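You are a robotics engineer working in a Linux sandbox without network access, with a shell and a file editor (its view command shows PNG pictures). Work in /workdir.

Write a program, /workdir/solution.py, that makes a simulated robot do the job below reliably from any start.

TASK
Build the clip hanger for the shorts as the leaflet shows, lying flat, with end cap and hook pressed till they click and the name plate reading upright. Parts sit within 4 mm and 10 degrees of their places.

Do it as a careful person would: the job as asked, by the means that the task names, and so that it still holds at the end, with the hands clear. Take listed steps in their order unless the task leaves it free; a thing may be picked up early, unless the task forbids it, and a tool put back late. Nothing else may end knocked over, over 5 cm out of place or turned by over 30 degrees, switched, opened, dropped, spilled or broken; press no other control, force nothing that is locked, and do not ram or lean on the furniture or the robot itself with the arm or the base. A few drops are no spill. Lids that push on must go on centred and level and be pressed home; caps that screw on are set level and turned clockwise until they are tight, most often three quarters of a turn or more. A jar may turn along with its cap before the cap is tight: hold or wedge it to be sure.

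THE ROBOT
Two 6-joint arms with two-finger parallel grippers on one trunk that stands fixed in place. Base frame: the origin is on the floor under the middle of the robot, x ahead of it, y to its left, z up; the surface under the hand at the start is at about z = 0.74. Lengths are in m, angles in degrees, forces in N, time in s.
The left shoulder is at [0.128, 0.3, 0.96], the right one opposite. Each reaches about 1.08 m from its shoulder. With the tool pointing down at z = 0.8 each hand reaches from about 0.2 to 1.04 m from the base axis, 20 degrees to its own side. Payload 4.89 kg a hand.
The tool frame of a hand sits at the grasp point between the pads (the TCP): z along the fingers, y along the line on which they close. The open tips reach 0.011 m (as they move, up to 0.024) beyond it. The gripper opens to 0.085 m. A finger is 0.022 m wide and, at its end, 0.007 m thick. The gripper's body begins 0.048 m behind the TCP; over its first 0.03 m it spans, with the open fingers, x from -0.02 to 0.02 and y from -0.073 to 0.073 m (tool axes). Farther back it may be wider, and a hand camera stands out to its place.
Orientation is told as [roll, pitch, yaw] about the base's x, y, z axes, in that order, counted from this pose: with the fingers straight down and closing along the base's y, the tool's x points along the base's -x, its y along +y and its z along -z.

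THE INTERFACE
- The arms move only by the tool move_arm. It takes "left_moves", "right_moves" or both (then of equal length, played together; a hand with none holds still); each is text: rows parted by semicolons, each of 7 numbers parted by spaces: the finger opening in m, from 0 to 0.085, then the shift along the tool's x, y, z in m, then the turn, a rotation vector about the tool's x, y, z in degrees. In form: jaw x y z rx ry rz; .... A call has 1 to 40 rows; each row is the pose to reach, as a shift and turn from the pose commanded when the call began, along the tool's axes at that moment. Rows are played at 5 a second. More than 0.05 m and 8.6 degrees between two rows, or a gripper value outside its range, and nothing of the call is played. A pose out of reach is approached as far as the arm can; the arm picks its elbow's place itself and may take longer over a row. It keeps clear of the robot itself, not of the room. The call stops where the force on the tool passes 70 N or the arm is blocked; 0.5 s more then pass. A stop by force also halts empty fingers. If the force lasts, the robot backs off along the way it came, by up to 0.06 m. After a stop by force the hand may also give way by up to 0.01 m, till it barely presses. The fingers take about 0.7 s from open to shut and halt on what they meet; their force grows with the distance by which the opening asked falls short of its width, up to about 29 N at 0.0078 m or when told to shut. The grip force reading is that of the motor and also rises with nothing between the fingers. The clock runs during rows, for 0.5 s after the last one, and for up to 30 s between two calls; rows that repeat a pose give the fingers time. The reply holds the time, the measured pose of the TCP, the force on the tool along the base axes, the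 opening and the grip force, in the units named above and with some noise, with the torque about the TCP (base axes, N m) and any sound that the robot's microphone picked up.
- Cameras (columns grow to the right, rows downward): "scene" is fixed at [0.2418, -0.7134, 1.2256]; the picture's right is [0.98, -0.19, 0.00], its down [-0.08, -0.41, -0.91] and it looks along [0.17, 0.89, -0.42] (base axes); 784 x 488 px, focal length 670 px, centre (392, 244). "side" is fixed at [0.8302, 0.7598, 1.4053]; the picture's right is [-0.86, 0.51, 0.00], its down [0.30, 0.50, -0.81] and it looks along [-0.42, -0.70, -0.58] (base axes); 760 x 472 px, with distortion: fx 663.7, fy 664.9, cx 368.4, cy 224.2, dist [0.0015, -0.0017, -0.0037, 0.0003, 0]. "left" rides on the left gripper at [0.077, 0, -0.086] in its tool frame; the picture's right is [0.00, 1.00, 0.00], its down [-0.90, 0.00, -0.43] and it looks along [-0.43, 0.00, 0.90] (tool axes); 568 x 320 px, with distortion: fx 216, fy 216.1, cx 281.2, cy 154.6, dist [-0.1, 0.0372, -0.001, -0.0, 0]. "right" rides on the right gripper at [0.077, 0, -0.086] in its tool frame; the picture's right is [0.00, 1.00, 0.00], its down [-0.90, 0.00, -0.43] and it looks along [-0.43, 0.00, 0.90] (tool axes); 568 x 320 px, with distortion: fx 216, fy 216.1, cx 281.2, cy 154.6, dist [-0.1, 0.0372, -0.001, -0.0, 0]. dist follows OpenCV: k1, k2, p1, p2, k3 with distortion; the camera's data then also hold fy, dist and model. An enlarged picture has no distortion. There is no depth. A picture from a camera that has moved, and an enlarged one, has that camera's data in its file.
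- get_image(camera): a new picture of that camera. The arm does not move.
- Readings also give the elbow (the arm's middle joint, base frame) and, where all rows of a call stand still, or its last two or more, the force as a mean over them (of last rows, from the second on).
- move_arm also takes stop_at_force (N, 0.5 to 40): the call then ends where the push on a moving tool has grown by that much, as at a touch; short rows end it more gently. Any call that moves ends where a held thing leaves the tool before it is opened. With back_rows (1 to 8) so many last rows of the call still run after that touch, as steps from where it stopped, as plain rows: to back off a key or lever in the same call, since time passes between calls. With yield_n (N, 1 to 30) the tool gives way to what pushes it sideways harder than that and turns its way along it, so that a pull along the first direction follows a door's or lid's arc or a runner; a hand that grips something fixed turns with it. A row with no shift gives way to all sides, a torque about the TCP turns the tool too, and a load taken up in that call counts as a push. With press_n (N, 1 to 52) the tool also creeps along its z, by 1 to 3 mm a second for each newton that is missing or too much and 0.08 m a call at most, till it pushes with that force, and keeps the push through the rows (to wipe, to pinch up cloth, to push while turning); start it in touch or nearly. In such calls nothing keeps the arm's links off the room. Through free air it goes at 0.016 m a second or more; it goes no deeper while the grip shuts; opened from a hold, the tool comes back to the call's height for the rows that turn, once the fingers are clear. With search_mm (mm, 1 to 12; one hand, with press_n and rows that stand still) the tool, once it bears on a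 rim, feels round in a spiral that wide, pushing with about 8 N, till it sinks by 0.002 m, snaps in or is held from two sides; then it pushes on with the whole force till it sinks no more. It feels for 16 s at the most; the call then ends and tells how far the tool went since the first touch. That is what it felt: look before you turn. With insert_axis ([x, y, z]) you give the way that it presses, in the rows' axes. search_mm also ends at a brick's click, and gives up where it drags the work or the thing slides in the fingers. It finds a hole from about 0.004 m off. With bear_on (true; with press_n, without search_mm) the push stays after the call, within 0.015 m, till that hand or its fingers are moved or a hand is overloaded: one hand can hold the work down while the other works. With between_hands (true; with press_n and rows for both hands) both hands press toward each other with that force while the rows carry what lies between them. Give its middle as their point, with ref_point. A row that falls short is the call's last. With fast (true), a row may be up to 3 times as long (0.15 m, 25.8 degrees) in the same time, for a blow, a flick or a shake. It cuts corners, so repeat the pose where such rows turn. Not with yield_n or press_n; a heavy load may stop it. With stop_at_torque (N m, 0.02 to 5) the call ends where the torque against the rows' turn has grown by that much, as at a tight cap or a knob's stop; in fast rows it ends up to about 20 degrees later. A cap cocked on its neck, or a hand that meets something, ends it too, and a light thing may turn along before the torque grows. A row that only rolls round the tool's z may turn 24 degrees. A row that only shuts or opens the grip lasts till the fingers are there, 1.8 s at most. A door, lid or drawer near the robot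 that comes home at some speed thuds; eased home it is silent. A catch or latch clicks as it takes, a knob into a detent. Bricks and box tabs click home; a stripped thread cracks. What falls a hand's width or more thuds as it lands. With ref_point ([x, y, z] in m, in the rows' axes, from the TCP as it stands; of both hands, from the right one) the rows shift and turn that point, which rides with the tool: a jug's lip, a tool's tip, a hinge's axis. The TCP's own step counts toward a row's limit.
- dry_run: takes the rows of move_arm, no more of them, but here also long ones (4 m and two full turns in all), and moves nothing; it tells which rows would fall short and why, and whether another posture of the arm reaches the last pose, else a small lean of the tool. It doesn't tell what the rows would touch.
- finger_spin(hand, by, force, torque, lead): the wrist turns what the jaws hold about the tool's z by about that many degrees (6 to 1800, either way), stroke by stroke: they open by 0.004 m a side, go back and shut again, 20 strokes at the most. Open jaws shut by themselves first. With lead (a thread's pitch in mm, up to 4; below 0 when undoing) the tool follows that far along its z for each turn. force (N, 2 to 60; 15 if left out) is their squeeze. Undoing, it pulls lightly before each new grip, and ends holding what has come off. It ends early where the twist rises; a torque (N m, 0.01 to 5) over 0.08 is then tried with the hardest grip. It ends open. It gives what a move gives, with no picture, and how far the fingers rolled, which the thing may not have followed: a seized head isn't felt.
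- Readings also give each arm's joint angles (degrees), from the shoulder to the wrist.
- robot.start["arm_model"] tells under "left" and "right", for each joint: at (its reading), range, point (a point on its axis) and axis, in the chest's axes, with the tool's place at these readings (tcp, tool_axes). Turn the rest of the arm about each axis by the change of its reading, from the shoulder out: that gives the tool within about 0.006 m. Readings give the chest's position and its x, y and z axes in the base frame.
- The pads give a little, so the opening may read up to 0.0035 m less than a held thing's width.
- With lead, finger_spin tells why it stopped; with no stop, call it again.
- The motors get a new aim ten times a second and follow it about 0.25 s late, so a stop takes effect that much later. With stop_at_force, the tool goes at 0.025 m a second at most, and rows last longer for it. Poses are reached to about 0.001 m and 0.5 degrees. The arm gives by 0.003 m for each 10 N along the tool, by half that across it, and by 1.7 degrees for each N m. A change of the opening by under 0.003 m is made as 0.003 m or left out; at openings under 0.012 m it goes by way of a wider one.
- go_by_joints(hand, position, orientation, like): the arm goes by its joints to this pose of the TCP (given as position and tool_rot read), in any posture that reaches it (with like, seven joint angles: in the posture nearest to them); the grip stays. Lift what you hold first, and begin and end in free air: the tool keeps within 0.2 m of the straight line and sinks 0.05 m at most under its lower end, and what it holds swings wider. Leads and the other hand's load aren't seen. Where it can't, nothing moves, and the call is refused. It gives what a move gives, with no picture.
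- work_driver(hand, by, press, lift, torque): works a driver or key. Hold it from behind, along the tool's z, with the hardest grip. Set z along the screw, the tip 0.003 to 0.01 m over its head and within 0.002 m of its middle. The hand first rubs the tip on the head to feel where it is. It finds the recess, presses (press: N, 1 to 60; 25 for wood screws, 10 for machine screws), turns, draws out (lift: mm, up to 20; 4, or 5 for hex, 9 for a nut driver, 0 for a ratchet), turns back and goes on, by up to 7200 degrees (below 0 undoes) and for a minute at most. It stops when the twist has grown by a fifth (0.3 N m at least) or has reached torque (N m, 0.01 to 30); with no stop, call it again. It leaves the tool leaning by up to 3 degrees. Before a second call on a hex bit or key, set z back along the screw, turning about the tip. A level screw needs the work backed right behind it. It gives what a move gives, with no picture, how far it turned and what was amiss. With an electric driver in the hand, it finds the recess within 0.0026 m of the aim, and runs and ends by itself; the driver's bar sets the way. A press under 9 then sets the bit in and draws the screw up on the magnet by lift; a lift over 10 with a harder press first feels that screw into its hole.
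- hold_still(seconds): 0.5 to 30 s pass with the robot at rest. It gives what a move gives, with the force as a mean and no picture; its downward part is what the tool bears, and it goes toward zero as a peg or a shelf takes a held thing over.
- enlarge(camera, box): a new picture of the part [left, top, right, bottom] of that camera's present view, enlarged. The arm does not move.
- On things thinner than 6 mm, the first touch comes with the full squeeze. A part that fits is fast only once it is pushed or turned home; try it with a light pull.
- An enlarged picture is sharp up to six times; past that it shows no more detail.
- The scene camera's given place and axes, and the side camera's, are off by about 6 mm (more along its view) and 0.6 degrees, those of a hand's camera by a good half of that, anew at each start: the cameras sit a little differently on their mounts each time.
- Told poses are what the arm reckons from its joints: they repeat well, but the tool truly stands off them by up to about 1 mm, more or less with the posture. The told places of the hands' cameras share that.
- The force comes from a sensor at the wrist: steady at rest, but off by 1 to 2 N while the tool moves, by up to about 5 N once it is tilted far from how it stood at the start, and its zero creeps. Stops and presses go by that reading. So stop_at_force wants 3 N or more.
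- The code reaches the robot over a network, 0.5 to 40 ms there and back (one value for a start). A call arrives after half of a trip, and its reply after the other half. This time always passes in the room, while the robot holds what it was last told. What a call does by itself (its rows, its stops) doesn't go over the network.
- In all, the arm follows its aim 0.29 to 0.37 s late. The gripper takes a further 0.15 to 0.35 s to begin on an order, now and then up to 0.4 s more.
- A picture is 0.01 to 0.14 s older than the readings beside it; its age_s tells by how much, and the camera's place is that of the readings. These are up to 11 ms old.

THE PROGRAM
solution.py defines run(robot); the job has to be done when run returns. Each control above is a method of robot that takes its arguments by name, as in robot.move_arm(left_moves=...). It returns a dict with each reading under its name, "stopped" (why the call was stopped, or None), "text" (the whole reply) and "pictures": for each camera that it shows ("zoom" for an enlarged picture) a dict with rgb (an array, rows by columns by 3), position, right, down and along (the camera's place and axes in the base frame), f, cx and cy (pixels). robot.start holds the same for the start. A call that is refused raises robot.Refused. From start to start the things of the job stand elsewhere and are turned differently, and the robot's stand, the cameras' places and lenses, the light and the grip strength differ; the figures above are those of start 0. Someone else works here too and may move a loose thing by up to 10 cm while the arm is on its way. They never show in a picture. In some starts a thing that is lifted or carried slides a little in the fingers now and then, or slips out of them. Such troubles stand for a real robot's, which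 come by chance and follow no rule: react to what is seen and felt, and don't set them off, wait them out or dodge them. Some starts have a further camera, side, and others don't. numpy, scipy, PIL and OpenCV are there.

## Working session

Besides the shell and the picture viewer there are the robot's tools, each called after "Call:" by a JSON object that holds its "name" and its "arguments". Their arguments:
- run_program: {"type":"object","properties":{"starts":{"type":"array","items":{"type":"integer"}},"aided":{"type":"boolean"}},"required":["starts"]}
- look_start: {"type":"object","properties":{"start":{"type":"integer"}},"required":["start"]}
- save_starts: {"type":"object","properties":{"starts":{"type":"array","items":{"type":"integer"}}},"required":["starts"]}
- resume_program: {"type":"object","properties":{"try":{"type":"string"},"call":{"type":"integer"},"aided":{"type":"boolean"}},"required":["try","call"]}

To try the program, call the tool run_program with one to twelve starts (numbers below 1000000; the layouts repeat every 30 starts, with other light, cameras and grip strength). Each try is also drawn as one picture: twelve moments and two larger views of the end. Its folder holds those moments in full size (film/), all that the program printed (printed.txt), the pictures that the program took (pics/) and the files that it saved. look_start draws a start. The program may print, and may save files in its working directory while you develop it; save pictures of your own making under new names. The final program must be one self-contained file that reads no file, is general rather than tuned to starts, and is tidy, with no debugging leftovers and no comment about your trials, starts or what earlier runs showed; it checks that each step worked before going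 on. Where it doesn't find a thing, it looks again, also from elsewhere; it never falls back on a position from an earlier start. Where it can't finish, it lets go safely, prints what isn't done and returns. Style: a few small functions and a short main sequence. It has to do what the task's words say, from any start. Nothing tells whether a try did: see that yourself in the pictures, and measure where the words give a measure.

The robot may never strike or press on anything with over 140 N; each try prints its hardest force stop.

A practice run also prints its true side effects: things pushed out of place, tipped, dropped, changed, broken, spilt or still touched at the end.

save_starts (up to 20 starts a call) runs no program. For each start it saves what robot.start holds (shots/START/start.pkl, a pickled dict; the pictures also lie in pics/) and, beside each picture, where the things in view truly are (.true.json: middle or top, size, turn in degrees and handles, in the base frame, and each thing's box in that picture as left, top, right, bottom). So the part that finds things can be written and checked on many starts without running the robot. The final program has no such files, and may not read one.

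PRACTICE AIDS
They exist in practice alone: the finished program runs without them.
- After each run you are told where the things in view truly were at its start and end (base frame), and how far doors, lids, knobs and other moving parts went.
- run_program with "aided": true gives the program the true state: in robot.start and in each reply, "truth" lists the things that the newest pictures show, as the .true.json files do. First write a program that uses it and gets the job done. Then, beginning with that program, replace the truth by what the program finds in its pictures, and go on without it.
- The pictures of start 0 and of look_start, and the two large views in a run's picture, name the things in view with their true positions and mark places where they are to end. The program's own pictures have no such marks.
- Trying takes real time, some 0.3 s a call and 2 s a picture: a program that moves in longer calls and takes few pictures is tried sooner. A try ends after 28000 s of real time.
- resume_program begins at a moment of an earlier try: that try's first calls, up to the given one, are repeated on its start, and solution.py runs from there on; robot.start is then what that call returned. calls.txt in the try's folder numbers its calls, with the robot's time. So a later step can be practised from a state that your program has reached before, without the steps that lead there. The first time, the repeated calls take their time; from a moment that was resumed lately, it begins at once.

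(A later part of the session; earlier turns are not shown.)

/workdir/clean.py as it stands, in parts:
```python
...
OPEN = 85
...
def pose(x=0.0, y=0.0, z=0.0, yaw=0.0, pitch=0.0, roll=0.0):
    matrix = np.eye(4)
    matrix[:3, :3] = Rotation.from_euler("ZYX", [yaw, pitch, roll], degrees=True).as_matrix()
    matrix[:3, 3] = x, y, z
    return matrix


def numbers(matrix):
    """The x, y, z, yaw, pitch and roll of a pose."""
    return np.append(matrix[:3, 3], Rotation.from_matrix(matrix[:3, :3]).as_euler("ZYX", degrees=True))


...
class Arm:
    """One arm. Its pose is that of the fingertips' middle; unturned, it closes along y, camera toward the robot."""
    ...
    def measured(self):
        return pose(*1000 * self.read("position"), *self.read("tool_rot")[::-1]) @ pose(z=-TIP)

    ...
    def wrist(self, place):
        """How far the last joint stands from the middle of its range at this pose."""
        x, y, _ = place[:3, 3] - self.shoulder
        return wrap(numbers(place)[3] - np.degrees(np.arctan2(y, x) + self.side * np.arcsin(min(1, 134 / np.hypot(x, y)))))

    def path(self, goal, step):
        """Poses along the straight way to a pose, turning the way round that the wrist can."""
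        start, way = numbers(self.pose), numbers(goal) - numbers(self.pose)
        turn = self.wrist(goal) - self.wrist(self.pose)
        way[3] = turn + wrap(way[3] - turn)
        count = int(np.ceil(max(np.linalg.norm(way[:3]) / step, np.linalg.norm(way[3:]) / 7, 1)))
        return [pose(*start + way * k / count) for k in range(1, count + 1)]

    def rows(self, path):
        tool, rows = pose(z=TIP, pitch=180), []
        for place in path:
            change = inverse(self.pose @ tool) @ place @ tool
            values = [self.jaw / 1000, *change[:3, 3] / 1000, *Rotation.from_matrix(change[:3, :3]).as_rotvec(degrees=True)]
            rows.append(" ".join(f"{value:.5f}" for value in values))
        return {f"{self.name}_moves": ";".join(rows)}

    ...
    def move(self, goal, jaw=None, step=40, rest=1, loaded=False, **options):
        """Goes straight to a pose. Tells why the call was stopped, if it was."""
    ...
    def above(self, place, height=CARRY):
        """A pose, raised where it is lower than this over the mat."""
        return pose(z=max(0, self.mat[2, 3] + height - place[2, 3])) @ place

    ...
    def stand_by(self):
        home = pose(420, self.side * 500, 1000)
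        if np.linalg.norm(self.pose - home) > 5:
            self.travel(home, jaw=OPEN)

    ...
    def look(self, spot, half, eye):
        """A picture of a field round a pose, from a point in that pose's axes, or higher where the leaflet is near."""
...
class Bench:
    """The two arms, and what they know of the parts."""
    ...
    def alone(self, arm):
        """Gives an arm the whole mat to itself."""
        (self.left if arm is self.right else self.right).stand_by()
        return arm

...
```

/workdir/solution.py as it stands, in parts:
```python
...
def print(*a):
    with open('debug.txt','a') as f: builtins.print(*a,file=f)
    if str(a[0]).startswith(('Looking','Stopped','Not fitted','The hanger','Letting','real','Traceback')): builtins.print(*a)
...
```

```bash
cd /workdir; for s in 217 222 220; do echo == $s; awk '/^DROP right/{c++} c>=1' runs/038_start$s/debug.txt | grep -v "survey [a-z]" | grep -v "find frame"| awk '/stopped in row/{n++; if(n>2) next} !/stopped in row/{n=0} {print}' | cut -c1-220 | awk '/^press_cap/{exit} {print}' | grep -v " w [0-9.]*  $" | head -48; done
```

```text
== 217
DROP right clip at 0.90 [ 382.9 -110.7  776.3    8.1   -0.    -0.1]
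Looking again: the right hand lost its load
survey  t=156/59
set_in right clip t=169/164
  find right clip (right) pic 29 sc 0.87 ag 0.84 [385.9 -89.8 754.4   0.5   0.   -0. ] 0.63 | true [385. -92. 763.] yaw -96.0 tilt 34 z [746. 779.] | seat err 
      t191 right [373.3 -92.9 749.1   0.1  -0.   -0. ] err [-0.62 -0.35  1.5   0.04  0.1  -0.1 ] F [-1.   0.6  0.9] T [ 0.03 -0.07 -0.01] w 26.6  stopped in row 2 (right hand): the force on the tool changed by as muc
  find right clip (right) pic 30 sc 0.86 ag 0.84 [389.  -90.5 754.4   1.7   0.   -0. ] 0.49 | true [389. -93. 758.] yaw -89.0 tilt 31 z [746. 771.] | seat err [-0. -0. -0.]
Looking again: the right clip is not where it was
survey  t=200/164
set_in right clip t=213/208
  find right clip (right) pic 36 sc 0.86 ag 0.76 [388.6 -92.5 754.4  -3.2  -0.   -0. ] 0.41 | true [389. -93. 758.] yaw -89.0 tilt 31 z [746. 771.] | seat err 
  find right clip (right) pic 37 sc 0.96 ag 0.81 [392.7 -94.7 754.4   0.8  -0.   -0. ] 0.97 | true [393. -95. 754.] yaw -90.0 tilt 0 z [746. 762.] | seat err [ 1.  -0.3  0.1]
set_in left clip t=238/208
  find left clip (left) pic 39 sc 0.97 ag 0.78 [ 540.2  152.3  754.3 -133.9   -0.    -0. ] 0.96 | true [540. 152. 754.] yaw 136.0 tilt 0 z [746. 762.] | seat err 
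DROP left clip at 0.61 [439.3 154.8 776.2 -50.1  -0.   -0.1]
      t268 left [370.8 148.9 756.7   0.9  -0.    0. ] err [-0.01 -0.08 18.9  -0.09 -0.2  -0.2 ] F [ 1.1 -0.3  0.6] T [ 0.04  0.15 -0.01] w 22.0  stopped in row 2 (left hand): the force on the tool changed by as much
      t272 left [370.  148.9 756.7   0.9  -0.    0. ] err [-0.42  0.35 18.5  -0.09  0.3   0.3 ] F [-0.3  0.9  1. ] T [-0.13  0.01  0.  ] w 22.0  stopped in row 3 (left hand): the force on the tool changed by as much
Looking again: the part does not go in
      t342 left [ 552.1  164.5  757.4 -133.9   -0.    -0.1] err [-0.42 -0.34  4.49  0.26  0.2  -0.24] F [ 0.7 -0.1  1.1] T [0.08 0.03 0.02] w 22.0  stopped in row 5 (left hand): the force on the tool changed by as much
survey  t=242/349
set_in left clip t=362/356
  find left clip (left) pic 45 sc 0.98 ag 0.80 [ 528.7  142.5  754.3 -135.3   -0.    -0. ] 0.97 | true [528. 143. 754.] yaw 135.0 tilt 0 z [746. 762.] | seat err 
      t400 left [372.4 149.6 756.5   0.4  -0.   -0. ] err [ 0.55  0.61  8.6   0.2  -0.1  -0.1 ] F [ 0.7  0.1 -0.1] T [0.   0.12 0.  ] w 22.0  stopped in row 4 (left hand): the force on the tool changed by as much
      t404 left [371.6 149.6 756.5   0.4  -0.   -0. ] err [-0.85 -0.17  6.2   0.1  -0.1  -0.1 ] F [ 0.  -0.1  0.6] T [0.03 0.01 0.  ] w 22.0  stopped in row 4 (left hand): the force on the tool changed by as much
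Looking again: the part does not go in
      t476 left [ 540.7  154.4  748.8 -135.3   -0.    -0. ] err [ 0.13 -0.06  1.55 -0.01  0.   -0.2 ] F [0.5 0.3 2.3] T [-0.03  0.03  0.01] w 22.0  stopped in row 4 (left hand): the force on the tool changed by as much
survey  t=376/483
set_in left clip t=496/491
  find left clip (left) pic 51 sc 0.97 ag 0.80 [ 527.4  141.1  754.3 -135.    -0.     0. ] 0.97 | true [527. 141. 754.] yaw 135.0 tilt 0 z [746. 762.] | seat err 
      t535 left [371.9 150.  756.4   0.4  -0.   -0. ] err [0.23 0.49 8.2  0.3  0.   0.  ] F [-0.2 -0.2  1. ] T [ 0.04 -0.01 -0.01] w 22.0  stopped in row 4 (left hand): the force on the tool changed by as much
      t538 left [371.1 150.  756.4   0.4  -0.   -0. ] err [-0.08 -0.7   6.8  -0.2   0.    0.  ] F [ 0.2 -0.6  0.5] T [ 0.09  0.04 -0.01] w 22.0  stopped in row 3 (left hand): the force on the tool changed by as much
Looking again: the part does not go in
      t610 left [ 539.6  153.   748.8 -135.     0.    -0. ] err [ 0.38  0.04  1.38 -0.28 -0.13  0.23] F [0.  0.3 1.3] T [0.   0.03 0.  ] w 22.0  stopped in row 4 (left hand): the force on the tool changed by as much
survey  t=510/618
lay_aside right clip t=631/626
  find right clip (right) pic 56 sc 0.93 ag 0.82 [392.8 -94.6 754.4   0.6  -0.    0. ] 0.97 | true [393. -95. 754.] yaw -90.0 tilt 0 z [746. 762.] | seat err 
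      t657 right [318.1 -37.7 748.2  90.    0.    0. ] err [-0.29  0.    0.6   0.    0.1  -0.2 ] F [-0.6 -0.2  0.6] T [ 0.06 -0.09 -0.02] w 22.0  stopped in row 12 (right hand): the force on the tool changed by as mu
set_in sleeve t=659/626
  find sleeve (right) pic 58 sc 0.94 ag 1.00 [403.4  32.6 754.4  85.1  -0.    0. ] 1.00 | true [404.  33. 754.] yaw 178.0 tilt 90 z [746. 762.] | seat err 
  find sleeve (right) pic 59 sc 0.94 ag 1.00 [400.   28.3 754.4  90.9  -0.    0. ] 1.00 | true [400.  28. 754.] yaw 178.0 tilt 90 z [746. 762.] | seat err [ 0.8 -0.4  0.4]
set_in right clip t=686/626
  find right clip (right) pic 61 sc 0.97 ag 0.86 [318.3 -12.6 754.4  90.1  -0.   -0. ] 0.97 | true [318. -13. 754.] yaw 0.0 tilt 0 z [746. 762.] | seat err 
      t708 right [373.6 -95.8 748.8   0.4  -0.   -0. ] err [ 0.03  0.25  0.4  -0.07  0.    0.2 ] F [-0.2 -0.4  0.9] T [ 0.08 -0.02 -0.01] w 22.0  stopped in row 4 (right hand): the force on the tool changed by as muc
  find right clip (right) pic 62 sc 0.97 ag 0.81 [390.7 -95.7 754.4   0.4  -0.   -0. ] 0.97 | true [391. -96. 754.] yaw -90.0 tilt 0 z [746. 762.] | seat err [ 0.4 -0.1  0.1]
set_in left clip t=712/626
  find left clip (left) pic 64 sc 0.97 ag 0.80 [ 526.1  139.7  754.3 -135.    -0.    -0. ] 0.97 | true [526. 140. 754.] yaw 135.0 tilt 0 z [746. 762.] | seat err 
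  find left clip (left) pic 65 sc 0.98 ag 0.80 [390.3 149.6 754.3   0.8  -0.   -0. ] 0.96 | true [390. 150. 754.] yaw -89.0 tilt 0 z [746. 762.] | seat err [ 0.9 -0.6  0.5]
lay_aside cube t=716/746
== 222
DROP right clip at 0.98 [ 475.6 -146.8  775.6    2.3    0.     0.1]
Looking again: the right hand lost its load
survey  t=130/60
set_in right clip t=143/138
  find right clip (right) pic 27 sc 0.76 ag 0.76 [ 491.4 -141.9  753.7    2.1   -0.    -0. ] 0.32 | true [ 491. -142.  762.] yaw -89.0 tilt 38 z [746. 779.] | seat err 
  find right clip (right) pic 28 sc 0.63 ag 0.55 TIPPED [ 489.9 -143.8  753.7   -0.4   -0.    -0. ] 0.49 | true [ 491. -142.  760.] yaw -91.0 tilt 49 z [746. 773.] | seat err [0. 0. 0.]
Looking again: the right clip is not where it was
survey  t=177/138
set_in right clip t=190/185
  find right clip (right) pic 34 sc 0.67 ag 0.52 TIPPED [ 489.8 -141.4  753.7   -6.2    0.    -0. ] 0.48 | true [ 491. -142.  760.] yaw -91.0 tilt 49 z [746. 773.] | seat err 
lay_aside right clip t=205/185
  find right clip (right) pic 35 sc 0.66 ag 0.54 TIPPED [ 490.1 -143.4  753.7   -1.6   -0.    -0. ] 0.55 | true [ 491. -142.  760.] yaw -91.0 tilt 49 z [746. 773.] | seat err 
  find right clip (right) pic 36 sc 0.42 ag 0.16 TIPPED [420.3 -59.6 753.7 -90.2  -0.   -0. ] 0.42 | true [418. -61. 757.] yaw 98.0 tilt 90 z [746. 768.] | seat err 
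lay_aside right clip t=227/185
  find right clip (right) pic 37 sc 0.44 ag 0.19 TIPPED [415.2 -59.6 753.7 -90.2  -0.   -0. ] 0.42 | true [418. -61. 757.] yaw 98.0 tilt 90 z [746. 768.] | seat err 
      t242 right [418.  -60.1 755.5   0.   35.    0. ] err [-1.86 -0.05  3.52 -0.16  0.    0.11] F [-0.7  1.8 -1.4] T [-0.21  0.04  0.16] w 58.1  stopped in row 11 (right hand): the force on the tool changed by as mu
  find right clip (right) pic 38 sc 0.96 ag 0.72 [423.1 -60.2 753.7 -90.4   0.    0. ] 0.97 | true [423. -60. 754.] yaw 0.0 tilt 180 z [746. 762.] | seat err 
  find right clip (right) pic 39 sc 0.96 ag 0.72 [ 490.  -142.1  753.7    0.7   -0.    -0. ] 0.97 | true [ 490. -142.  754.] yaw 91.0 tilt 180 z [746. 762.] | seat err [0.4 0.7 0.6]
set_in left clip t=269/185
  find left clip (left) pic 41 sc 0.93 ag 0.72 [531.7 300.5 753.4  -0.9  -0.    0. ] 0.97 | true [532. 301. 754.] yaw -91.0 tilt 0 z [746. 762.] | seat err 
      t293 left [471.4 102.9 755.4   0.1  -0.    0. ] err [-0.71  0.5   7.6  -0.21  0.1   0.1 ] F [ 0.3 -0.7 -0.9] T [0.09 0.03 0.01] w 22.1  stopped in row 5 (left hand): the force on the tool changed by as much
      t296 left [470.6 102.9 755.4   0.1  -0.    0. ] err [ 0.09  0.4   6.2  -0.21  0.1   0.1 ] F [ 0.1 -0.3  0. ] T [0.01 0.03 0.01] w 22.1  stopped in row 4 (left hand): the force on the tool changed by as much
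Looking again: the part does not go in
      t366 left [514.7 300.7 747.9  -0.8   0.   -0. ] err [ 0.08 -0.1   0.87  0.23  0.07 -0.07] F [ 0.5 -0.6  0.4] T [0.08 0.02 0.02] w 22.1  stopped in row 4 (left hand): the force on the tool changed by as much
survey  t=272/371
set_in left clip t=384/379
  find left clip (left) pic 47 sc 0.95 ag 0.74 [533.4 300.5 753.4  -0.5  -0.    0. ] 0.97 | true [534. 301. 754.] yaw -91.0 tilt 0 z [746. 762.] | seat err 
      t418 left [472.5 102.9 755.6   0.   -0.   -0. ] err [ 0.36  0.26  8.1   0.4   0.1  -0.1 ] F [ 0.1  0.  -0.1] T [-0.04 -0.01  0.01] w 22.1  stopped in row 5 (left hand): the force on the tool changed by as much
      t422 left [471.7 102.9 755.6   0.   -0.   -0. ] err [ 0.26 -0.24  7.9  -0.1   0.1  -0.1 ] F [ 0.2 -0.3  0.5] T [-0.01  0.    0.03] w 22.1  stopped in row 3 (left hand): the force on the tool changed by as much
Looking again: the part does not go in
      t492 left [516.5 300.7 748.   -0.5   0.   -0. ] err [0.11 0.09 0.91 0.04 0.07 0.13] F [0.2 0.3 0.6] T [-0.08  0.04  0.04] w 22.1  stopped in row 4 (left hand): the force on the tool changed by as much
survey  t=398/497
set_in left clip t=510/505
  find left clip (left) pic 53 sc 0.92 ag 0.73 [534.5 300.4 753.4  -0.3  -0.    0. ] 0.97 | true [535. 301. 754.] yaw -90.0 tilt 0 z [746. 762.] | seat err 
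      t543 left [472.5 102.9 755.9   0.   -0.   -0. ] err [-0.87  0.33  7.9  -0.12  0.2   0.  ] F [-0.4  0.4 -0.2] T [-0.08 -0.06  0.02] w 22.1  stopped in row 5 (left hand): the force on the tool changed by as much
      t546 left [471.7 102.9 755.9   0.   -0.   -0. ] err [ 0.18  0.23  7.5  -0.12  0.1   0.  ] F [0.3 0.  0.5] T [-0.05  0.01  0.01] w 22.1  stopped in row 3 (left hand): the force on the tool changed by as much
Looking again: the part does not go in
      t616 left [517.6 300.5 748.1  -0.3   0.    0. ] err [ 0.11 -0.2   1.22  0.06  0.17 -0.  ] F [0.  0.6 0.1] T [-0.08 -0.02  0.02] w 22.1  stopped in row 4 (left hand): the force on the tool changed by as much
survey  t=523/621
lay_aside right clip t=634/630
  find right clip (right) pic 58 sc 0.93 ag 0.72 [ 489.6 -142.2  753.7    0.6   -0.     0. ] 0.94 | true [ 490. -142.  754.] yaw 91.0 tilt 180 z [746. 762.] | seat err 
      t660 right [ 428.2 -246.8  748.3   90.     0.     0. ] err [-0.1  -0.34  0.5  -0.1   0.   -0.1 ] F [0.2 0.2 0.7] T [-0.03  0.03  0.  ] w 22.1  stopped in row 12 (right hand): the force on the tool changed by as mu
set_in sleeve t=663/630
  find sleeve (right) pic 60 sc 0.94 ag 1.00 [500.9 -17.7 753.7  89.6  -0.    0. ] 1.00 | true [501. -18. 754.] yaw 176.0 tilt 90 z [746. 762.] | seat err 
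      t679 right [499.6 -19.6 748.3  90.1   0.   -0. ] err [ 0.44 -0.32  0.7   0.1  -0.1  -0.1 ] F [0.1 1.1 1.2] T [-0.24  0.04 -0.02] w 15.3  stopped in row 2 (right hand): the force on the tool changed by as muc
  find sleeve (right) pic 61 sc 0.94 ag 1.00 [499.5 -19.2 753.7  90.2  -0.    0. ] 1.00 | true [500. -19. 754.] yaw 176.0 tilt 90 z [746. 762.] | seat err [0.4 0.1 0.1]
set_in right clip t=686/630
  find right clip (right) pic 63 sc 0.96 ag 0.76 [ 428.2 -229.5  753.7   90.    -0.    -0. ] 0.97 | true [ 428. -230.  754.] yaw -180.0 tilt 180 z [746. 762.] | seat err 
== 220
DROP right clip at 0.88 [ 425.2 -147.2  775.7   -0.5    0.     0. ]
Looking again: the right hand lost its load
survey  t=128/61
set_in right clip t=142/137
  find right clip (right) pic 27 sc 0.79 ag 0.84 [ 443.2 -140.2  753.8   -3.5    0.    -0. ] 0.59 | true [ 442. -143.  764.] yaw -101.0 tilt 37 z [746. 781.] | seat err 
  find right clip (right) pic 28 sc 0.75 ag 0.57 [ 440.  -143.5  753.8   -2.7   -0.    -0. ] 0.51 | true [ 440. -142.  760.] yaw -93.0 tilt 46 z [746. 774.] | seat err [ 0.4 -1.  -2.6]
Looking again: the right clip is off its place
survey  t=177/137
set_in right clip t=190/186
  find right clip (right) pic 34 sc 0.73 ag 0.57 TIPPED [ 440.2 -143.4  753.8   -2.5   -0.     0. ] 0.56 | true [ 440. -142.  760.] yaw -93.0 tilt 46 z [746. 774.] | seat err 
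lay_aside right clip t=205/186
  find right clip (right) pic 35 sc 0.76 ag 0.60 [ 441.2 -141.9  753.8    1.3   -0.    -0. ] 0.32 | true [ 440. -142.  760.] yaw -93.0 tilt 46 z [746. 774.] | seat err 
      t222 right [375.9 -74.6 748.6  90.    0.    0. ] err [ 0.55  0.15  0.5   0.2   0.   -0.2 ] F [ 0.8 -0.6  0.7] T [0.07 0.08 0.  ] w 26.4  stopped in row 12 (right hand): the force on the tool changed by as mu
  find right clip (right) pic 36 sc 0.97 ag 0.73 [385.5 -57.6 753.8  88.9  -0.   -0. ] 0.97 | true [385. -58. 754.] yaw -1.0 tilt 0 z [746. 762.] | seat err 
  find right clip (right) pic 37 sc 0.96 ag 0.70 [ 439.6 -142.1  753.8   -0.2   -0.    -0. ] 0.94 | true [ 439. -143.  754.] yaw -90.0 tilt 0 z [746. 762.] | seat err [-0.4  0.4 -0.1]
set_in left clip t=251/186
  find left clip (left) pic 39 sc 0.94 ag 0.81 [374.3 337.1 753.3  54.6   0.   -0. ] 0.77 | true [374. 336. 752.] yaw -35.0 tilt 8 z [740. 764.] | seat err 
      t276 left [422.8 102.5 755.5   0.2  -0.    0. ] err [ 0.11 -0.09 14.6   0.03 -0.2   0.1 ] F [ 0.1 -0.4 -0.1] T [0.02 0.03 0.  ] w 22.1  stopped in row 3 (left hand): the force on the tool changed by as much
      t280 left [422.  102.5 755.5   0.2  -0.    0. ] err [ 0.23  0.62 14.    0.13  0.   -0.1 ] F [ 0.6 -0.5 -0.5] T [0.08 0.09 0.  ] w 22.1  stopped in row 3 (left hand): the force on the tool changed by as much
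Looking again: the part does not go in
      t355 left [364.5 323.3 747.8  54.6   0.1  -0. ] err [-0.07  0.69  1.07  0.   -0.06  0.23] F [ 0.   0.1 -0.1] T [-0.02  0.01  0.  ] w 22.1  stopped in row 4 (left hand): the force on the tool changed by as much
survey  t=255/360
set_in left clip t=374/368
  find left clip (left) pic 45 sc 0.94 ag 0.78 [372.3 337.1 753.3  55.4   0.   -0. ] 0.73 | true [373. 338. 752.] yaw -34.0 tilt 7 z [740. 764.] | seat err 
Looking again: the left hand lost its load
survey  t=387/408
set_in left clip t=421/416
  find left clip (left) pic 51 sc 0.98 ag 0.64 [388.5 279.8 753.3  48.2  -0.    0. ] 0.98 | true [389. 280. 754.] yaw -42.0 tilt 0 z [746. 762.] | seat err 
      t456 left [422.9 102.8 755.2   0.1  -0.   -0. ] err [-0.08 -0.55  8.3   0.04 -0.1  -0.1 ] F [-0.1  0.2  0.2] T [0.01 0.03 0.  ] w 22.1  stopped in row 5 (left hand): the force on the tool changed by as much
      t459 left [422.1 102.8 755.2   0.1  -0.   -0. ] err [-0.04 -0.35  7.9   0.04 -0.2  -0.1 ] F [0.1 0.1 1.3] T [-0.03 -0.01  0.01] w 22.1  stopped in row 3 (left hand): the force on the tool changed by as much
Looking again: the part does not go in
survey  t=434/539
lay_aside right clip t=553/548
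  find right clip (right) pic 56 sc 0.88 ag 0.71 [ 439.8 -142.3  753.8   -0.3   -0.    -0. ] 0.97 | true [ 439. -143.  754.] yaw -90.0 tilt 0 z [746. 762.] | seat err 
set_in sleeve t=585/548
  find sleeve (right) pic 58 sc 0.95 ag 1.00 [450.6 -17.2 753.8  89.   -0.    0. ] 1.00 | true [451. -18. 754.] yaw 173.0 tilt 90 z [746. 762.] | seat err 
  find sleeve (right) pic 59 sc 0.94 ag 1.00 [449.3 -19.8 753.8  89.9  -0.   -0. ] 1.00 | true [449. -20. 754.] yaw 174.0 tilt 90 z [746. 762.] | seat err [0.1 0.5 0. ]
set_in right clip t=608/548
  find right clip (right) pic 61 sc 0.97 ag 0.78 [366.6 -67.7 753.8 -90.2  -0.   -0. ] 0.97 | true [366. -68. 754.] yaw 180.0 tilt 0 z [746. 762.] | seat err 
Looking again: the right hand lost its load
survey  t=628/548
lay_aside right clip t=641/636
  find right clip (right) pic 66 sc 0.97 ag 0.70 [ 402.2 -104.4  753.8  -51.9   -0.    -0. ] 0.97 | true [ 402. -104.  754.] yaw -142.0 tilt 0 z [746. 762.] | seat err 
      t667 right [375.9 -41.3 748.7 -90.    0.    0. ] err [-0.11 -0.43  0.3   0.2   0.    0.  ] F [ 0.2 -0.5  0.5] T [0.07 0.01 0.  ] w 22.1  stopped in row 12 (right hand): the force on the tool changed by as mu
set_in sleeve t=670/636
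  find sleeve (right) pic 68 sc 0.94 ag 1.00 [449.2 -19.9 753.8  89.8  -0.   -0. ] 1.00 | true [449. -20. 754.] yaw 173.0 tilt 90 z [746. 762.] | seat err 
  find sleeve (right) pic 69 sc 0.94 ag 1.00 [449.4 -19.9 753.8  89.7  -0.   -0. ] 1.00 | true [450. -20. 754.] yaw 173.0 tilt 90 z [746. 762.] | seat err [-0.2  0.5 -0.2]
set_in right clip t=693/636
```

```bash
cd /workdir; grep -n "" runs/038_start221/calls.txt | sed -n 95,125p | cut -c1-260; grep "AUDIT t207" runs/038_start221/debug.txt | cut -c1-500; cat src/t_reach.py src/t_near.py
```

```text
95:95 179.5 s move_arm
96:96 179.5 s enlarge
97:97 188.9 s move_arm
98:98 192.8 s move_arm
99:99 192.8 s enlarge
100:100 195.4 s move_arm
101:101 195.4 s enlarge
102:102 196.0 s dry_run
103:103 197.4 s move_arm
104:104 197.4 s enlarge
105:105 198.0 s dry_run
106:106 200.7 s move_arm
107:107 201.6 s move_arm
108:108 203.2 s move_arm
109:109 205.1 s move_arm
110:110 206.7 s move_arm
111:111 209.6 s move_arm
112:112 209.7 s enlarge
113:113 212.0 s move_arm
114:114 212.0 s enlarge
115:115 215.1 s move_arm
116:116 217.6 s move_arm
117:117 217.6 s enlarge
118:118 219.9 s move_arm
119:119 219.9 s enlarge
120:120 231.7 s move_arm
121:121 235.6 s move_arm
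122:122 235.6 s enlarge
123:123 238.7 s move_arm
124:124 238.7 s enlarge
125:125 239.8 s dry_run
   AUDIT t207 left [ 420.  500. 1000.    0.    0.    0.] err [ -43.2 -349.9 -225.2  -44.9  -32.7    0.3] F [-0.3 -1.  -0.7] T [ 0.03 -0.04  0.07] {'jaw': 85} travel/reach | 't: 206.7\nleft_position: [0.3675, 0.1592, 0.795]\nleft_tool_rot: [0.3, -32.7, -44.9]\nleft_force: [-0.3, -1.0, -0.7]\nleft_t'

def run(robot):
    bench = Bench(robot)
    arm = bench.alone(bench.right)
    arm.reach(pose(450,-200,800))
    def dry(arm,p):
        r = robot.dry_run(**{f"{arm.name}_moves": arm.row(p)})
        return r
    r = dry(arm,pose(500,-200,750)); print({k:v for k,v in r.items() if k!='pictures'})
    for p in (pose(267,-288,776,85),pose(267,-288,776,-95),pose(267,-288,750,85),pose(267,-288,750,-95),pose(950,100,750)):
        print(numbers(p).round(), round(arm.wrist(p)), dry(arm,p)['text'])
    for y in (-420,-340,-300,-260,-200,-140,-60,0,80,160):
        print(y, ' '.join(f"{x}:"+''.join('.' if 'short' in dry(arm,pose(x,y,750,yaw))['text'] else 'o' for yaw in (0,90,-90,170)) for x in (220,250,280,310,780,820,860,900,940)))

def run(robot):
    bench=Bench(robot); L,R=bench.arms
    T={t['name']:t for t in robot.start['truth']}
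    c=np.array(T['wooden hanger frame']['centre'])*1000
    F=pose(c[0],c[1],c[2]+40)
    L.stand_by()
    for hp in (-30,-34):
        L.stand_by()
        R.reach(F@pose(-2.5,0,-0.5,pitch=hp),jaw=35)
        for pitch in (10,5,2,0,-3):
            L.move(F@pose(119,0,-4.5,pitch=pitch),jaw=0,rest=2)
            far=numbers(inverse(F@pose(119,0,-4.5,pitch=pitch))@L.measured())
            us=[u for u in range(119,40,-3) if L.can(F@pose(u,0,-4.5,pitch=pitch))]
            txt=robot.dry_run(**L.rows([F@pose(40,0,-4.5,pitch=pitch)]))['text']
            builtins.print(hp,pitch,'short',far,'u ok',us[:1],us[-1:],txt[:200])
    L.move(F@pose(100,0,-4.5,pitch=2),jaw=0,rest=2)
    for cam in ('scene','side'):
        try: robot.get_image(camera=cam)
        except Exception: pass
    L.stand_by(); R.stand_by()
```

```bash
cd /workdir; cat > /tmp/t.py <<'E'

def run(robot):
    np.set_printoptions(suppress=True, precision=1, linewidth=200)
    def tail(r): return [l for l in r['text'].split('\n') if not l.split(':')[0].strip().startswith(('left_','right_','chest','t')) or 'stop' in l or 'short' in l], r.get('left_joint angles')
    L=Arm.__new__(Arm); L.robot,L.name,L.side=robot,'left',1
    L.reply=robot.hold_still(seconds=0.5); L.jaw=OPEN; L.held=0; L.pose=L.measured(); L.shoulder=np.array([128,300,960.]); L.mat=pose(432,-20,745.7)
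    print(numbers(L.pose), tail(L.reply))
    goal=pose(374.2,150.2,755.7,-47,-35)
    print('dry coarse',robot.dry_run(**L.rows(L.path(goal,40)[::-4][::-1]))['text'])
    print('dry fine',robot.dry_run(**L.rows(L.path(goal,40)))['text'])
    L.move(L.above(goal),jaw=68); print(numbers(L.pose),tail(L.reply))
    print('dry',robot.dry_run(**L.rows([goal]))['text'])
    L.move(goal,step=5,stop_at_force=5); print(numbers(L.pose),tail(L.reply))
    L.move(goal,jaw=0,rest=3); print(numbers(L.pose),tail(L.reply))
    L.move(L.pose,jaw=10,rest=2); print(numbers(L.pose),tail(L.reply))
    home=pose(420,500,1000)
    print('dry',robot.dry_run(**L.rows(L.path(home,40)))['text'])
    L.move(home,jaw=85); print(numbers(L.pose),tail(L.reply))
    L.move(pose(z=60)@L.pose); print(numbers(L.pose),tail(L.reply))
    L.move(home,jaw=85); print(numbers(L.pose),tail(L.reply))
E
cat clean.py /tmp/t.py > solution.py
```

```text
(no output)
```

Call:
{"name": "resume_program", "arguments": {"try": "038_start221", "call": 104, "aided": true}}

```text
start 221: the program ran to its end; ended at 209 s after 12 calls; force stops 0; side effects: none; picture: runs/039_start221/film.png
truly, at the start (base frame, m): waistband clip middle [0.382, 0.187, 0.754], turned 4.0 degrees; waistband clip middle [0.55, -0.209, 0.754], turned 134.0 degrees; non-slip sleeve middle [0.317, 0.01, 0.754], turned 179.0 degrees; hanger rod middle [0.262, -0.04, 0.759], turned -180.0 degrees; size cube middle [0.41, -0.26, 0.754], turned -90.0 degrees; name plate middle [0.36, -0.274, 0.752], turned 155.0 degrees; rod end cap middle [0.322, 0.23, 0.753], turned 90.0 degrees; swivel hook middle [0.534, 0.22, 0.756], turned -90.0 degrees; wooden hanger frame middle [0.44, -0.02, 0.754], turned -90.0 degrees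; clip hanger leaflet middle [0.762, 0.039, 0.873], turned -92.0 degrees; green project board middle [0.432, -0.02, 0.75], turned -90.0 degrees
truly, at the end (base frame, m): waistband clip middle [0.377, 0.149, 0.757], turned 150.0 degrees; waistband clip middle [0.39, -0.144, 0.754], turned -90.0 degrees; non-slip sleeve middle [0.4, -0.02, 0.754], turned 179.0 degrees; hanger rod middle [0.262, -0.039, 0.759], turned -180.0 degrees; size cube middle [0.41, -0.26, 0.754], turned -90.0 degrees; name plate middle [0.36, -0.274, 0.752], turned 155.0 degrees; rod end cap middle [0.322, 0.23, 0.753], turned 90.0 degrees; swivel hook middle [0.534, 0.22, 0.756], turned -90.0 degrees; green project board middle [0.432, -0.02, 0.75], turned -90.0 degrees; wooden hanger frame middle [0.44, -0.02, 0.754], turned -90.0 degrees; clip hanger leaflet middle [0.762, 0.039, 0.873], turned -92.0 degrees
17.4, 18.7, 0.0, 121.7, 129.9, 86.5, 16.9])
dry coarse every row is in reach
dry fine every row is in reach
[376.9 149.6 775.8 -45.1 -32.8   0.5] (["left hand out of reach, approached as far as the arm can: row 10 (row 10: the arm would meet the robot's body; short by 0.003 m and 3.0 degrees)", "left joints allow a turn about the tool's z of: [140.0, -200.0]"], [9.1, 25.6, 0.0, 159.4, 212.9, 71.8, -31.3])
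dry left hand would fall short: row 1 (row 1: the arm would meet the robot's body; short by 0.021 m and 3.0 degrees; no clear posture reaches the last pose from here; it does with the tool turned by [-8.0, 9.0, -9.0] degrees about the base axes)
[376.9 149.5 774.7 -45.  -32.9   0.4] (["left hand out of reach, approached as far as the arm can: row 1 (row 1: the arm would meet the robot's body; short by 0.004 m and 1.0 degrees)", "left joints allow a turn about the tool's z of: [140.0, -200.0]"], [9.0, 26.1, 0.0, 159.4, 213.3, 71.7, -31.3])
[376.9 149.5 774.7 -45.  -32.9   0.4] (["left hand out of reach, approached as far as the arm can: row 1 (row 1: the arm would meet the robot's body; short by 0.02 m and 3.0 degrees)", "left joints allow a turn about the tool's z of: [140.0, -200.0]"], [9.0, 26.1, 0.0, 159.4, 213.3, 71.7, -31.3])
[376.9 149.5 774.7 -45.  -32.9   0.4] (["left joints allow a turn about the tool's z of: [140.0, -200.0]"], [9.0, 26.1, 0.0, 159.4, 213.3, 71.7, -31.3])
dry left hand would fall short: row 1, 2, 3, 4, 5, 6, 7, 8, 9, 10, 11 (row 1: the arm would meet the robot's body; short by 0.037 m and 5.0 degrees; another posture of the arm reaches the last pose)
[376.9 149.5 774.7 -45.  -32.9   0.4] (["left hand out of reach, approached as far as the arm can: row 1 (row 1: the arm would meet the robot's body; short by 0.037 m and 5.0 degrees)", "left joints allow a turn about the tool's z of: [140.0, -200.0]"], [9.0, 26.1, 0.0, 159.4, 213.3, 71.7, -31.3])
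[376.9 149.5 774.7 -45.  -32.9   0.4] (["left hand out of reach, approached as far as the arm can: row 1 (row 1: the arm would meet the robot's body; short by 0.03 m and 0.0 degrees)", "left joints allow a turn about the tool's z of: [140.0, -200.0]"], [9.0, 26.1, 0.0, 159.4, 213.3, 71.7, -31.3])
[376.9 149.5 774.7 -45.  -32.9   0.4] (["left hand out of reach, approached as far as the arm can: row 1 (row 1: the arm would meet the robot's body; short by 0.037 m and 5.0 degrees)", "left joints allow a turn about the tool's z of: [140.0, -200.0]"], [9.0, 26.1, 0.0, 159.4, 213.3, 71.7, -31.3])
```

```bash
cd /workdir; awk '/^set_in right clip/{c++} c>=1' runs/035_start157/debug.txt | head -14 | cut -c1-250; grep -c dry_run runs/035*/calls.txt; python3 - <<'E'
import glob,pickle,numpy as np
seen={}
for f in sorted(glob.glob('runs/03[0-8]*/log.pkl')):
    n=int(f.split('start')[1].split('/')[0])%30
    L=pickle.load(open(f,'rb'))
    if n not in seen and L['finds']: seen[n]=np.round(L['finds'][0][5][:2,3],-1)
print(sorted((k,*v) for k,v in seen.items()))
E
```

```text
set_in right clip t=110/60
  find frame (right) pic 20 sc 0.84 ag 1.00 [440.3  29.9 754.    0.   -0.   -0. ] 0.96 | true [440.  30. 754.] yaw -90.0 tilt 90 z [746. 762.] | seat err 
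  find right clip (right) pic 21 sc 0.95 ag 0.76 [ 269.5 -270.7  754.    85.    -0.    -0. ] 0.97 | true [ 269. -271.  754.] yaw -5.0 tilt 0 z [746. 762.] | seat err 
lay_aside right clip t=116/60
  find right clip (right) pic 22 sc 0.96 ag 0.77 [ 269.7 -270.7  754.    85.1   -0.    -0. ] 0.97 | true [ 269. -271.  754.] yaw -5.0 tilt 0 z [746. 762.] | seat err 
   AUDIT t127 right [ 274.2 -254.5  749.    85.1   -0.    -0. ] err [ 0.5 -0.2  7.7 -0.4 -0.3  0. ] F [-0.2  0.   1. ] T [-0.01 -0.03  0.01] {'step': 5, 'stop_at_force': 5} take/grasp | 't: 126.9\nleft_position: [0.4206, 0.5001, 1.0235]\nleft_tool_ro
      t127 right [ 274.2 -254.5  749.    85.1   -0.    -0. ] err [ 0.53 -0.21  7.7  -0.35 -0.3   0.  ] F [-0.2  0.   1. ] T [-0.01 -0.03  0.01] w 31.5  
   AUDIT t128 right [ 274.2 -254.5  749.    85.1   -0.    -0. ] err [ 0.5 -0.2  7.7 -0.4 -0.3  0. ] F [-0.4 -0.5  0.7] T [ 0.08 -0.05  0.02] {'jaw': 0, 'rest': 3} take/grasp | 't: 128.4\nleft_position: [0.4206, 0.5001, 1.0235]\nleft_tool_rot: [0.0, -
      t128 right [ 274.2 -254.5  749.    85.1   -0.    -0. ] err [ 0.53 -0.21  7.7  -0.35 -0.3   0.  ] F [-0.4 -0.5  0.7] T [ 0.08 -0.05  0.02] w 22.0  
      t136 right [ 484.7 -252.9  756.2   90.     0.     0. ] err [ 0.73 -0.06  0.4   0.1   0.5  -0.2 ] F [ 0.1 -0.2  0.7] T [0.04 0.   0.03] w 22.0  stopped in row 12 (right hand): the force on the tool changed by as mu
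  find right clip (right) pic 23 sc 0.96 ag 0.79 [ 484.7 -269.4  754.    89.6   -0.    -0. ] 0.97 | true [ 484. -270.  754.] yaw 0.0 tilt 0 z [746. 762.] | seat err 
      t149 right [ 484.6 -286.4  749.    89.6   -0.    -0. ] err [ 0.15  0.02  0.4  -0.07 -0.1   0.  ] F [0.1 0.7 1. ] T [-0.09  0.    0.02] w 31.9  
      t151 right [ 484.6 -286.4  749.    89.6   -0.    -0. ] err [ 0.19  0.18  0.2  -0.07 -0.2  -0.1 ] F [1.2 0.1 2.7] T [ 0.01 -0.01  0.01] w 22.0  
      t158 right [373.4 -93.1 756.2   0.   -0.   -0. ] err [ 0.04  0.12 -0.1   0.1  -0.2   0.1 ] F [-0.4  0.1  0.8] T [-0.03 -0.06  0.02] w 22.0  
runs/035_start123/calls.txt:10
runs/035_start150/calls.txt:9
runs/035_start151/calls.txt:11
runs/035_start152/calls.txt:11
runs/035_start153/calls.txt:10
runs/035_start154/calls.txt:10
runs/035_start155/calls.txt:9
runs/035_start156/calls.txt:9
runs/035_start157/calls.txt:81
runs/035_start158/calls.txt:9
runs/035_start159/calls.txt:9
runs/035_start165/calls.txt:11
[(0, np.float64(440.0), np.float64(80.0)), (1, np.float64(490.0), np.float64(-20.0)), (2, np.float64(490.0), np.float64(30.0)), (3, np.float64(490.0), np.float64(30.0)), (4, np.float64(590.0), np.float64(-70.0)), (5, np.float64(440.0), np.float64(-20.0)), (6, np.float64(490.0), np.float64(-70.0)), (7, np.float64(440.0), np.float64(30.0)), (8, np.float64(490.0), np.float64(30.0)), (9, np.float64(440.0), np.float64(-20.0)), (10, np.float64(490.0), np.float64(-20.0)), (11, np.float64(440.0), np.float64(-20.0)), (12, np.float64(540.0), np.float64(-20.0)), (13, np.float64(490.0), np.float64(-20.0)), (14, np.float64(540.0), np.float64(-20.0)), (15, np.float64(690.0), np.float64(-70.0)), (16, np.float64(440.0), np.float64(-70.0)), (17, np.float64(490.0), np.float64(-70.0)), (18, np.float64(490.0), np.float64(30.0)),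 (19, np.float64(490.0), np.float64(-20.0))]
```

```bash
cd /workdir; grep -n "" runs/035_start157/calls.txt | sed -n 58,75p | cut -c1-60 | tr '\n' ' '; cat > /tmp/t.py <<'E'

def run(robot):
    np.set_printoptions(suppress=True, precision=1, linewidth=200)
    def tail(r): return [l for l in r['text'].split('\n') if 'stop' in l or 'short' in l]
    b=Bench(robot); L,R=b.arms
    for a in b.arms: a.mat=pose(432,30,746); a.stand_by()
    for arm in (R,L):
        b.alone(arm).look(pose(269,-271,754),(40,50),(0,0,150))
        for yaw in (85,-95,-5,175):
          for y in (-254.5,-271,-288):
            goal=pose(274.2,y,749,yaw)
            print(arm.name,yaw,y,round(arm.wrist(goal)),robot.dry_run(**arm.rows(arm.path(goal,40)[::-4][::-1]))['text'][:30],'|',
              robot.dry_run(**arm.rows(arm.path(arm.above(goal),40)[::-4][::-1]+[goal]))['text'][:130])
    arm=b.alone(R); arm.look(pose(269,-271,754),(40,50),(0,0,150))
    goal=pose(274.2,-254.5,749,85.1)
    arm.move(arm.above(goal),jaw=32); print(numbers(arm.pose),tail(arm.reply))
    print(robot.dry_run(**arm.rows([goal]))['text'])
    print(robot.dry_run(**arm.rows([pose(z=-10)@goal]))['text'])
    arm.move(goal,step=5,stop_at_force=5); print(numbers(arm.pose),tail(arm.reply))
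    arm.stand_by()
E
cat clean.py /tmp/t.py > solution.py
```

```text
58:58 112.2 s enlarge 59:59 116.1 s move_arm 60:60 116.1 s enlarge 61:61 117.0 s dry_run 62:62 117.1 s dry_run 63:63 118.4 s move_arm 64:64 118.5 s enlarge 65:65 119.5 s dry_run 66:66 119.6 s dry_run 67:67 119.6 s dry_run 68:68 119.6 s dry_run 69:69 119.7 s dry_run 70:70 119.7 s dry_run 71:71 119.7 s dry_run 72:72 119.8 s dry_run 73:73 119.8 s dry_run 74:74 119.8 s dry_run 75:75 119.8 s dry_run 
```

Call:
{"name": "run_program", "arguments": {"starts": [157], "aided": true}}

```text
start 157: the program ran to its end; ended at 35 s after 64 calls; force stops 0; side effects: none; picture: runs/040_start157/film.png
truly, at the start (base frame, m): waistband clip middle [0.54, 0.152, 0.754], turned 136.0 degrees; waistband clip middle [0.269, -0.271, 0.754], turned -5.0 degrees; non-slip sleeve middle [0.317, 0.06, 0.754], turned -177.0 degrees; hanger rod middle [0.262, 0.01, 0.759], turned -180.0 degrees; size cube middle [0.41, -0.21, 0.754], turned -90.0 degrees; name plate middle [0.352, -0.168, 0.752], turned 95.0 degrees; rod end cap middle [0.322, 0.28, 0.753], turned 90.0 degrees; swivel hook middle [0.534, 0.27, 0.756], turned -90.0 degrees; clip hanger leaflet middle [0.767, 0.038, 0.873], turned -90.0 degrees; wooden hanger frame middle [0.44, 0.03, 0.754], turned -90.0 degrees
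truly, at the end (base frame, m): waistband clip middle [0.54, 0.152, 0.754], turned 136.0 degrees; waistband clip middle [0.269, -0.271, 0.754], turned -5.0 degrees; non-slip sleeve middle [0.317, 0.06, 0.754], turned -177.0 degrees; hanger rod middle [0.262, 0.01, 0.759], turned -180.0 degrees; size cube middle [0.41, -0.21, 0.754], turned -90.0 degrees; name plate middle [0.352, -0.168, 0.752], turned 95.0 degrees; rod end cap middle [0.322, 0.28, 0.753], turned 90.0 degrees; swivel hook middle [0.534, 0.27, 0.756], turned -90.0 degrees
rt: r | right hand would fall short: row 7, 8 (row 7: the arm would meet the robot's body; short by 0.006 m and 23.0 degrees; no clear pos
right 175 -288 176 right hand would fall short: r | right hand would fall short: row 6, 7, 8 (row 6: the arm would meet the robot's body; short by 0.006 m and 19.0 degrees; no clear 
left 85 -254.5 146 every row is in reach | every row is in reach
left 85 -271 147 every row is in reach | every row is in reach
left 85 -288 148 every row is in reach | every row is in reach
left -95 -254.5 -34 every row is in reach | every row is in reach
left -95 -271 -33 every row is in reach | every row is in reach
left -95 -288 -32 every row is in reach | every row is in reach
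left -5 -254.5 56 every row is in reach | left hand would fall short: row 1 (row 1: the arm would meet the other arm; short by 0.011 m and 2.0 degrees; another posture of t
left -5 -271 57 every row is in reach | left hand would fall short: row 1 (row 1: the arm would meet the other arm; short by 0.019 m and 4.0 degrees; another posture of t
left -5 -288 58 every row is in reach | left hand would fall short: row 1, 2 (row 1: the arm would meet the other arm; short by 0.025 m and 5.0 degrees; another posture o
left 175 -254.5 -124 left hand would fall short: ro | left hand would fall short: row 7, 8 (row 7: the arm would meet the other arm; short by 0.004 m and 180.0 degrees; another posture
left 175 -271 -123 left hand would fall short: ro | left hand would fall short: row 7 (row 7: the arm would meet the other arm; short by 0.004 m and 189.0 degrees; another posture of
left 175 -288 -122 left hand would fall short: ro | left hand would fall short: row 7 (row 7: the arm would meet the other arm; short by 0.004 m and 198.0 degrees; another posture of
[ 274.3 -254.7  776.1   85.1    0.     0.1] []
right hand would fall short: row 1 (row 1: the arm would meet the robot's body; short by 0.008 m and 0.0 degrees; no clear posture reaches the last pose from here; it does with the tool turned by [-1.0, -15.0, 0.0] degrees about the base axes)
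right hand would fall short: row 1 (row 1: the arm would meet the robot's body; short by 0.019 m and 0.0 degrees; no clear posture reaches the last pose from here; it does with the tool turned by [-1.0, -15.0, 0.0] degrees about the base axes)
[ 274.3 -254.6  755.6   85.1    0.1    0.3] ["right hand out of reach, approached as far as the arm can: row 6 (row 6: the arm would meet the robot's body; short by 0.007 m and 0.0 degrees)"]
```

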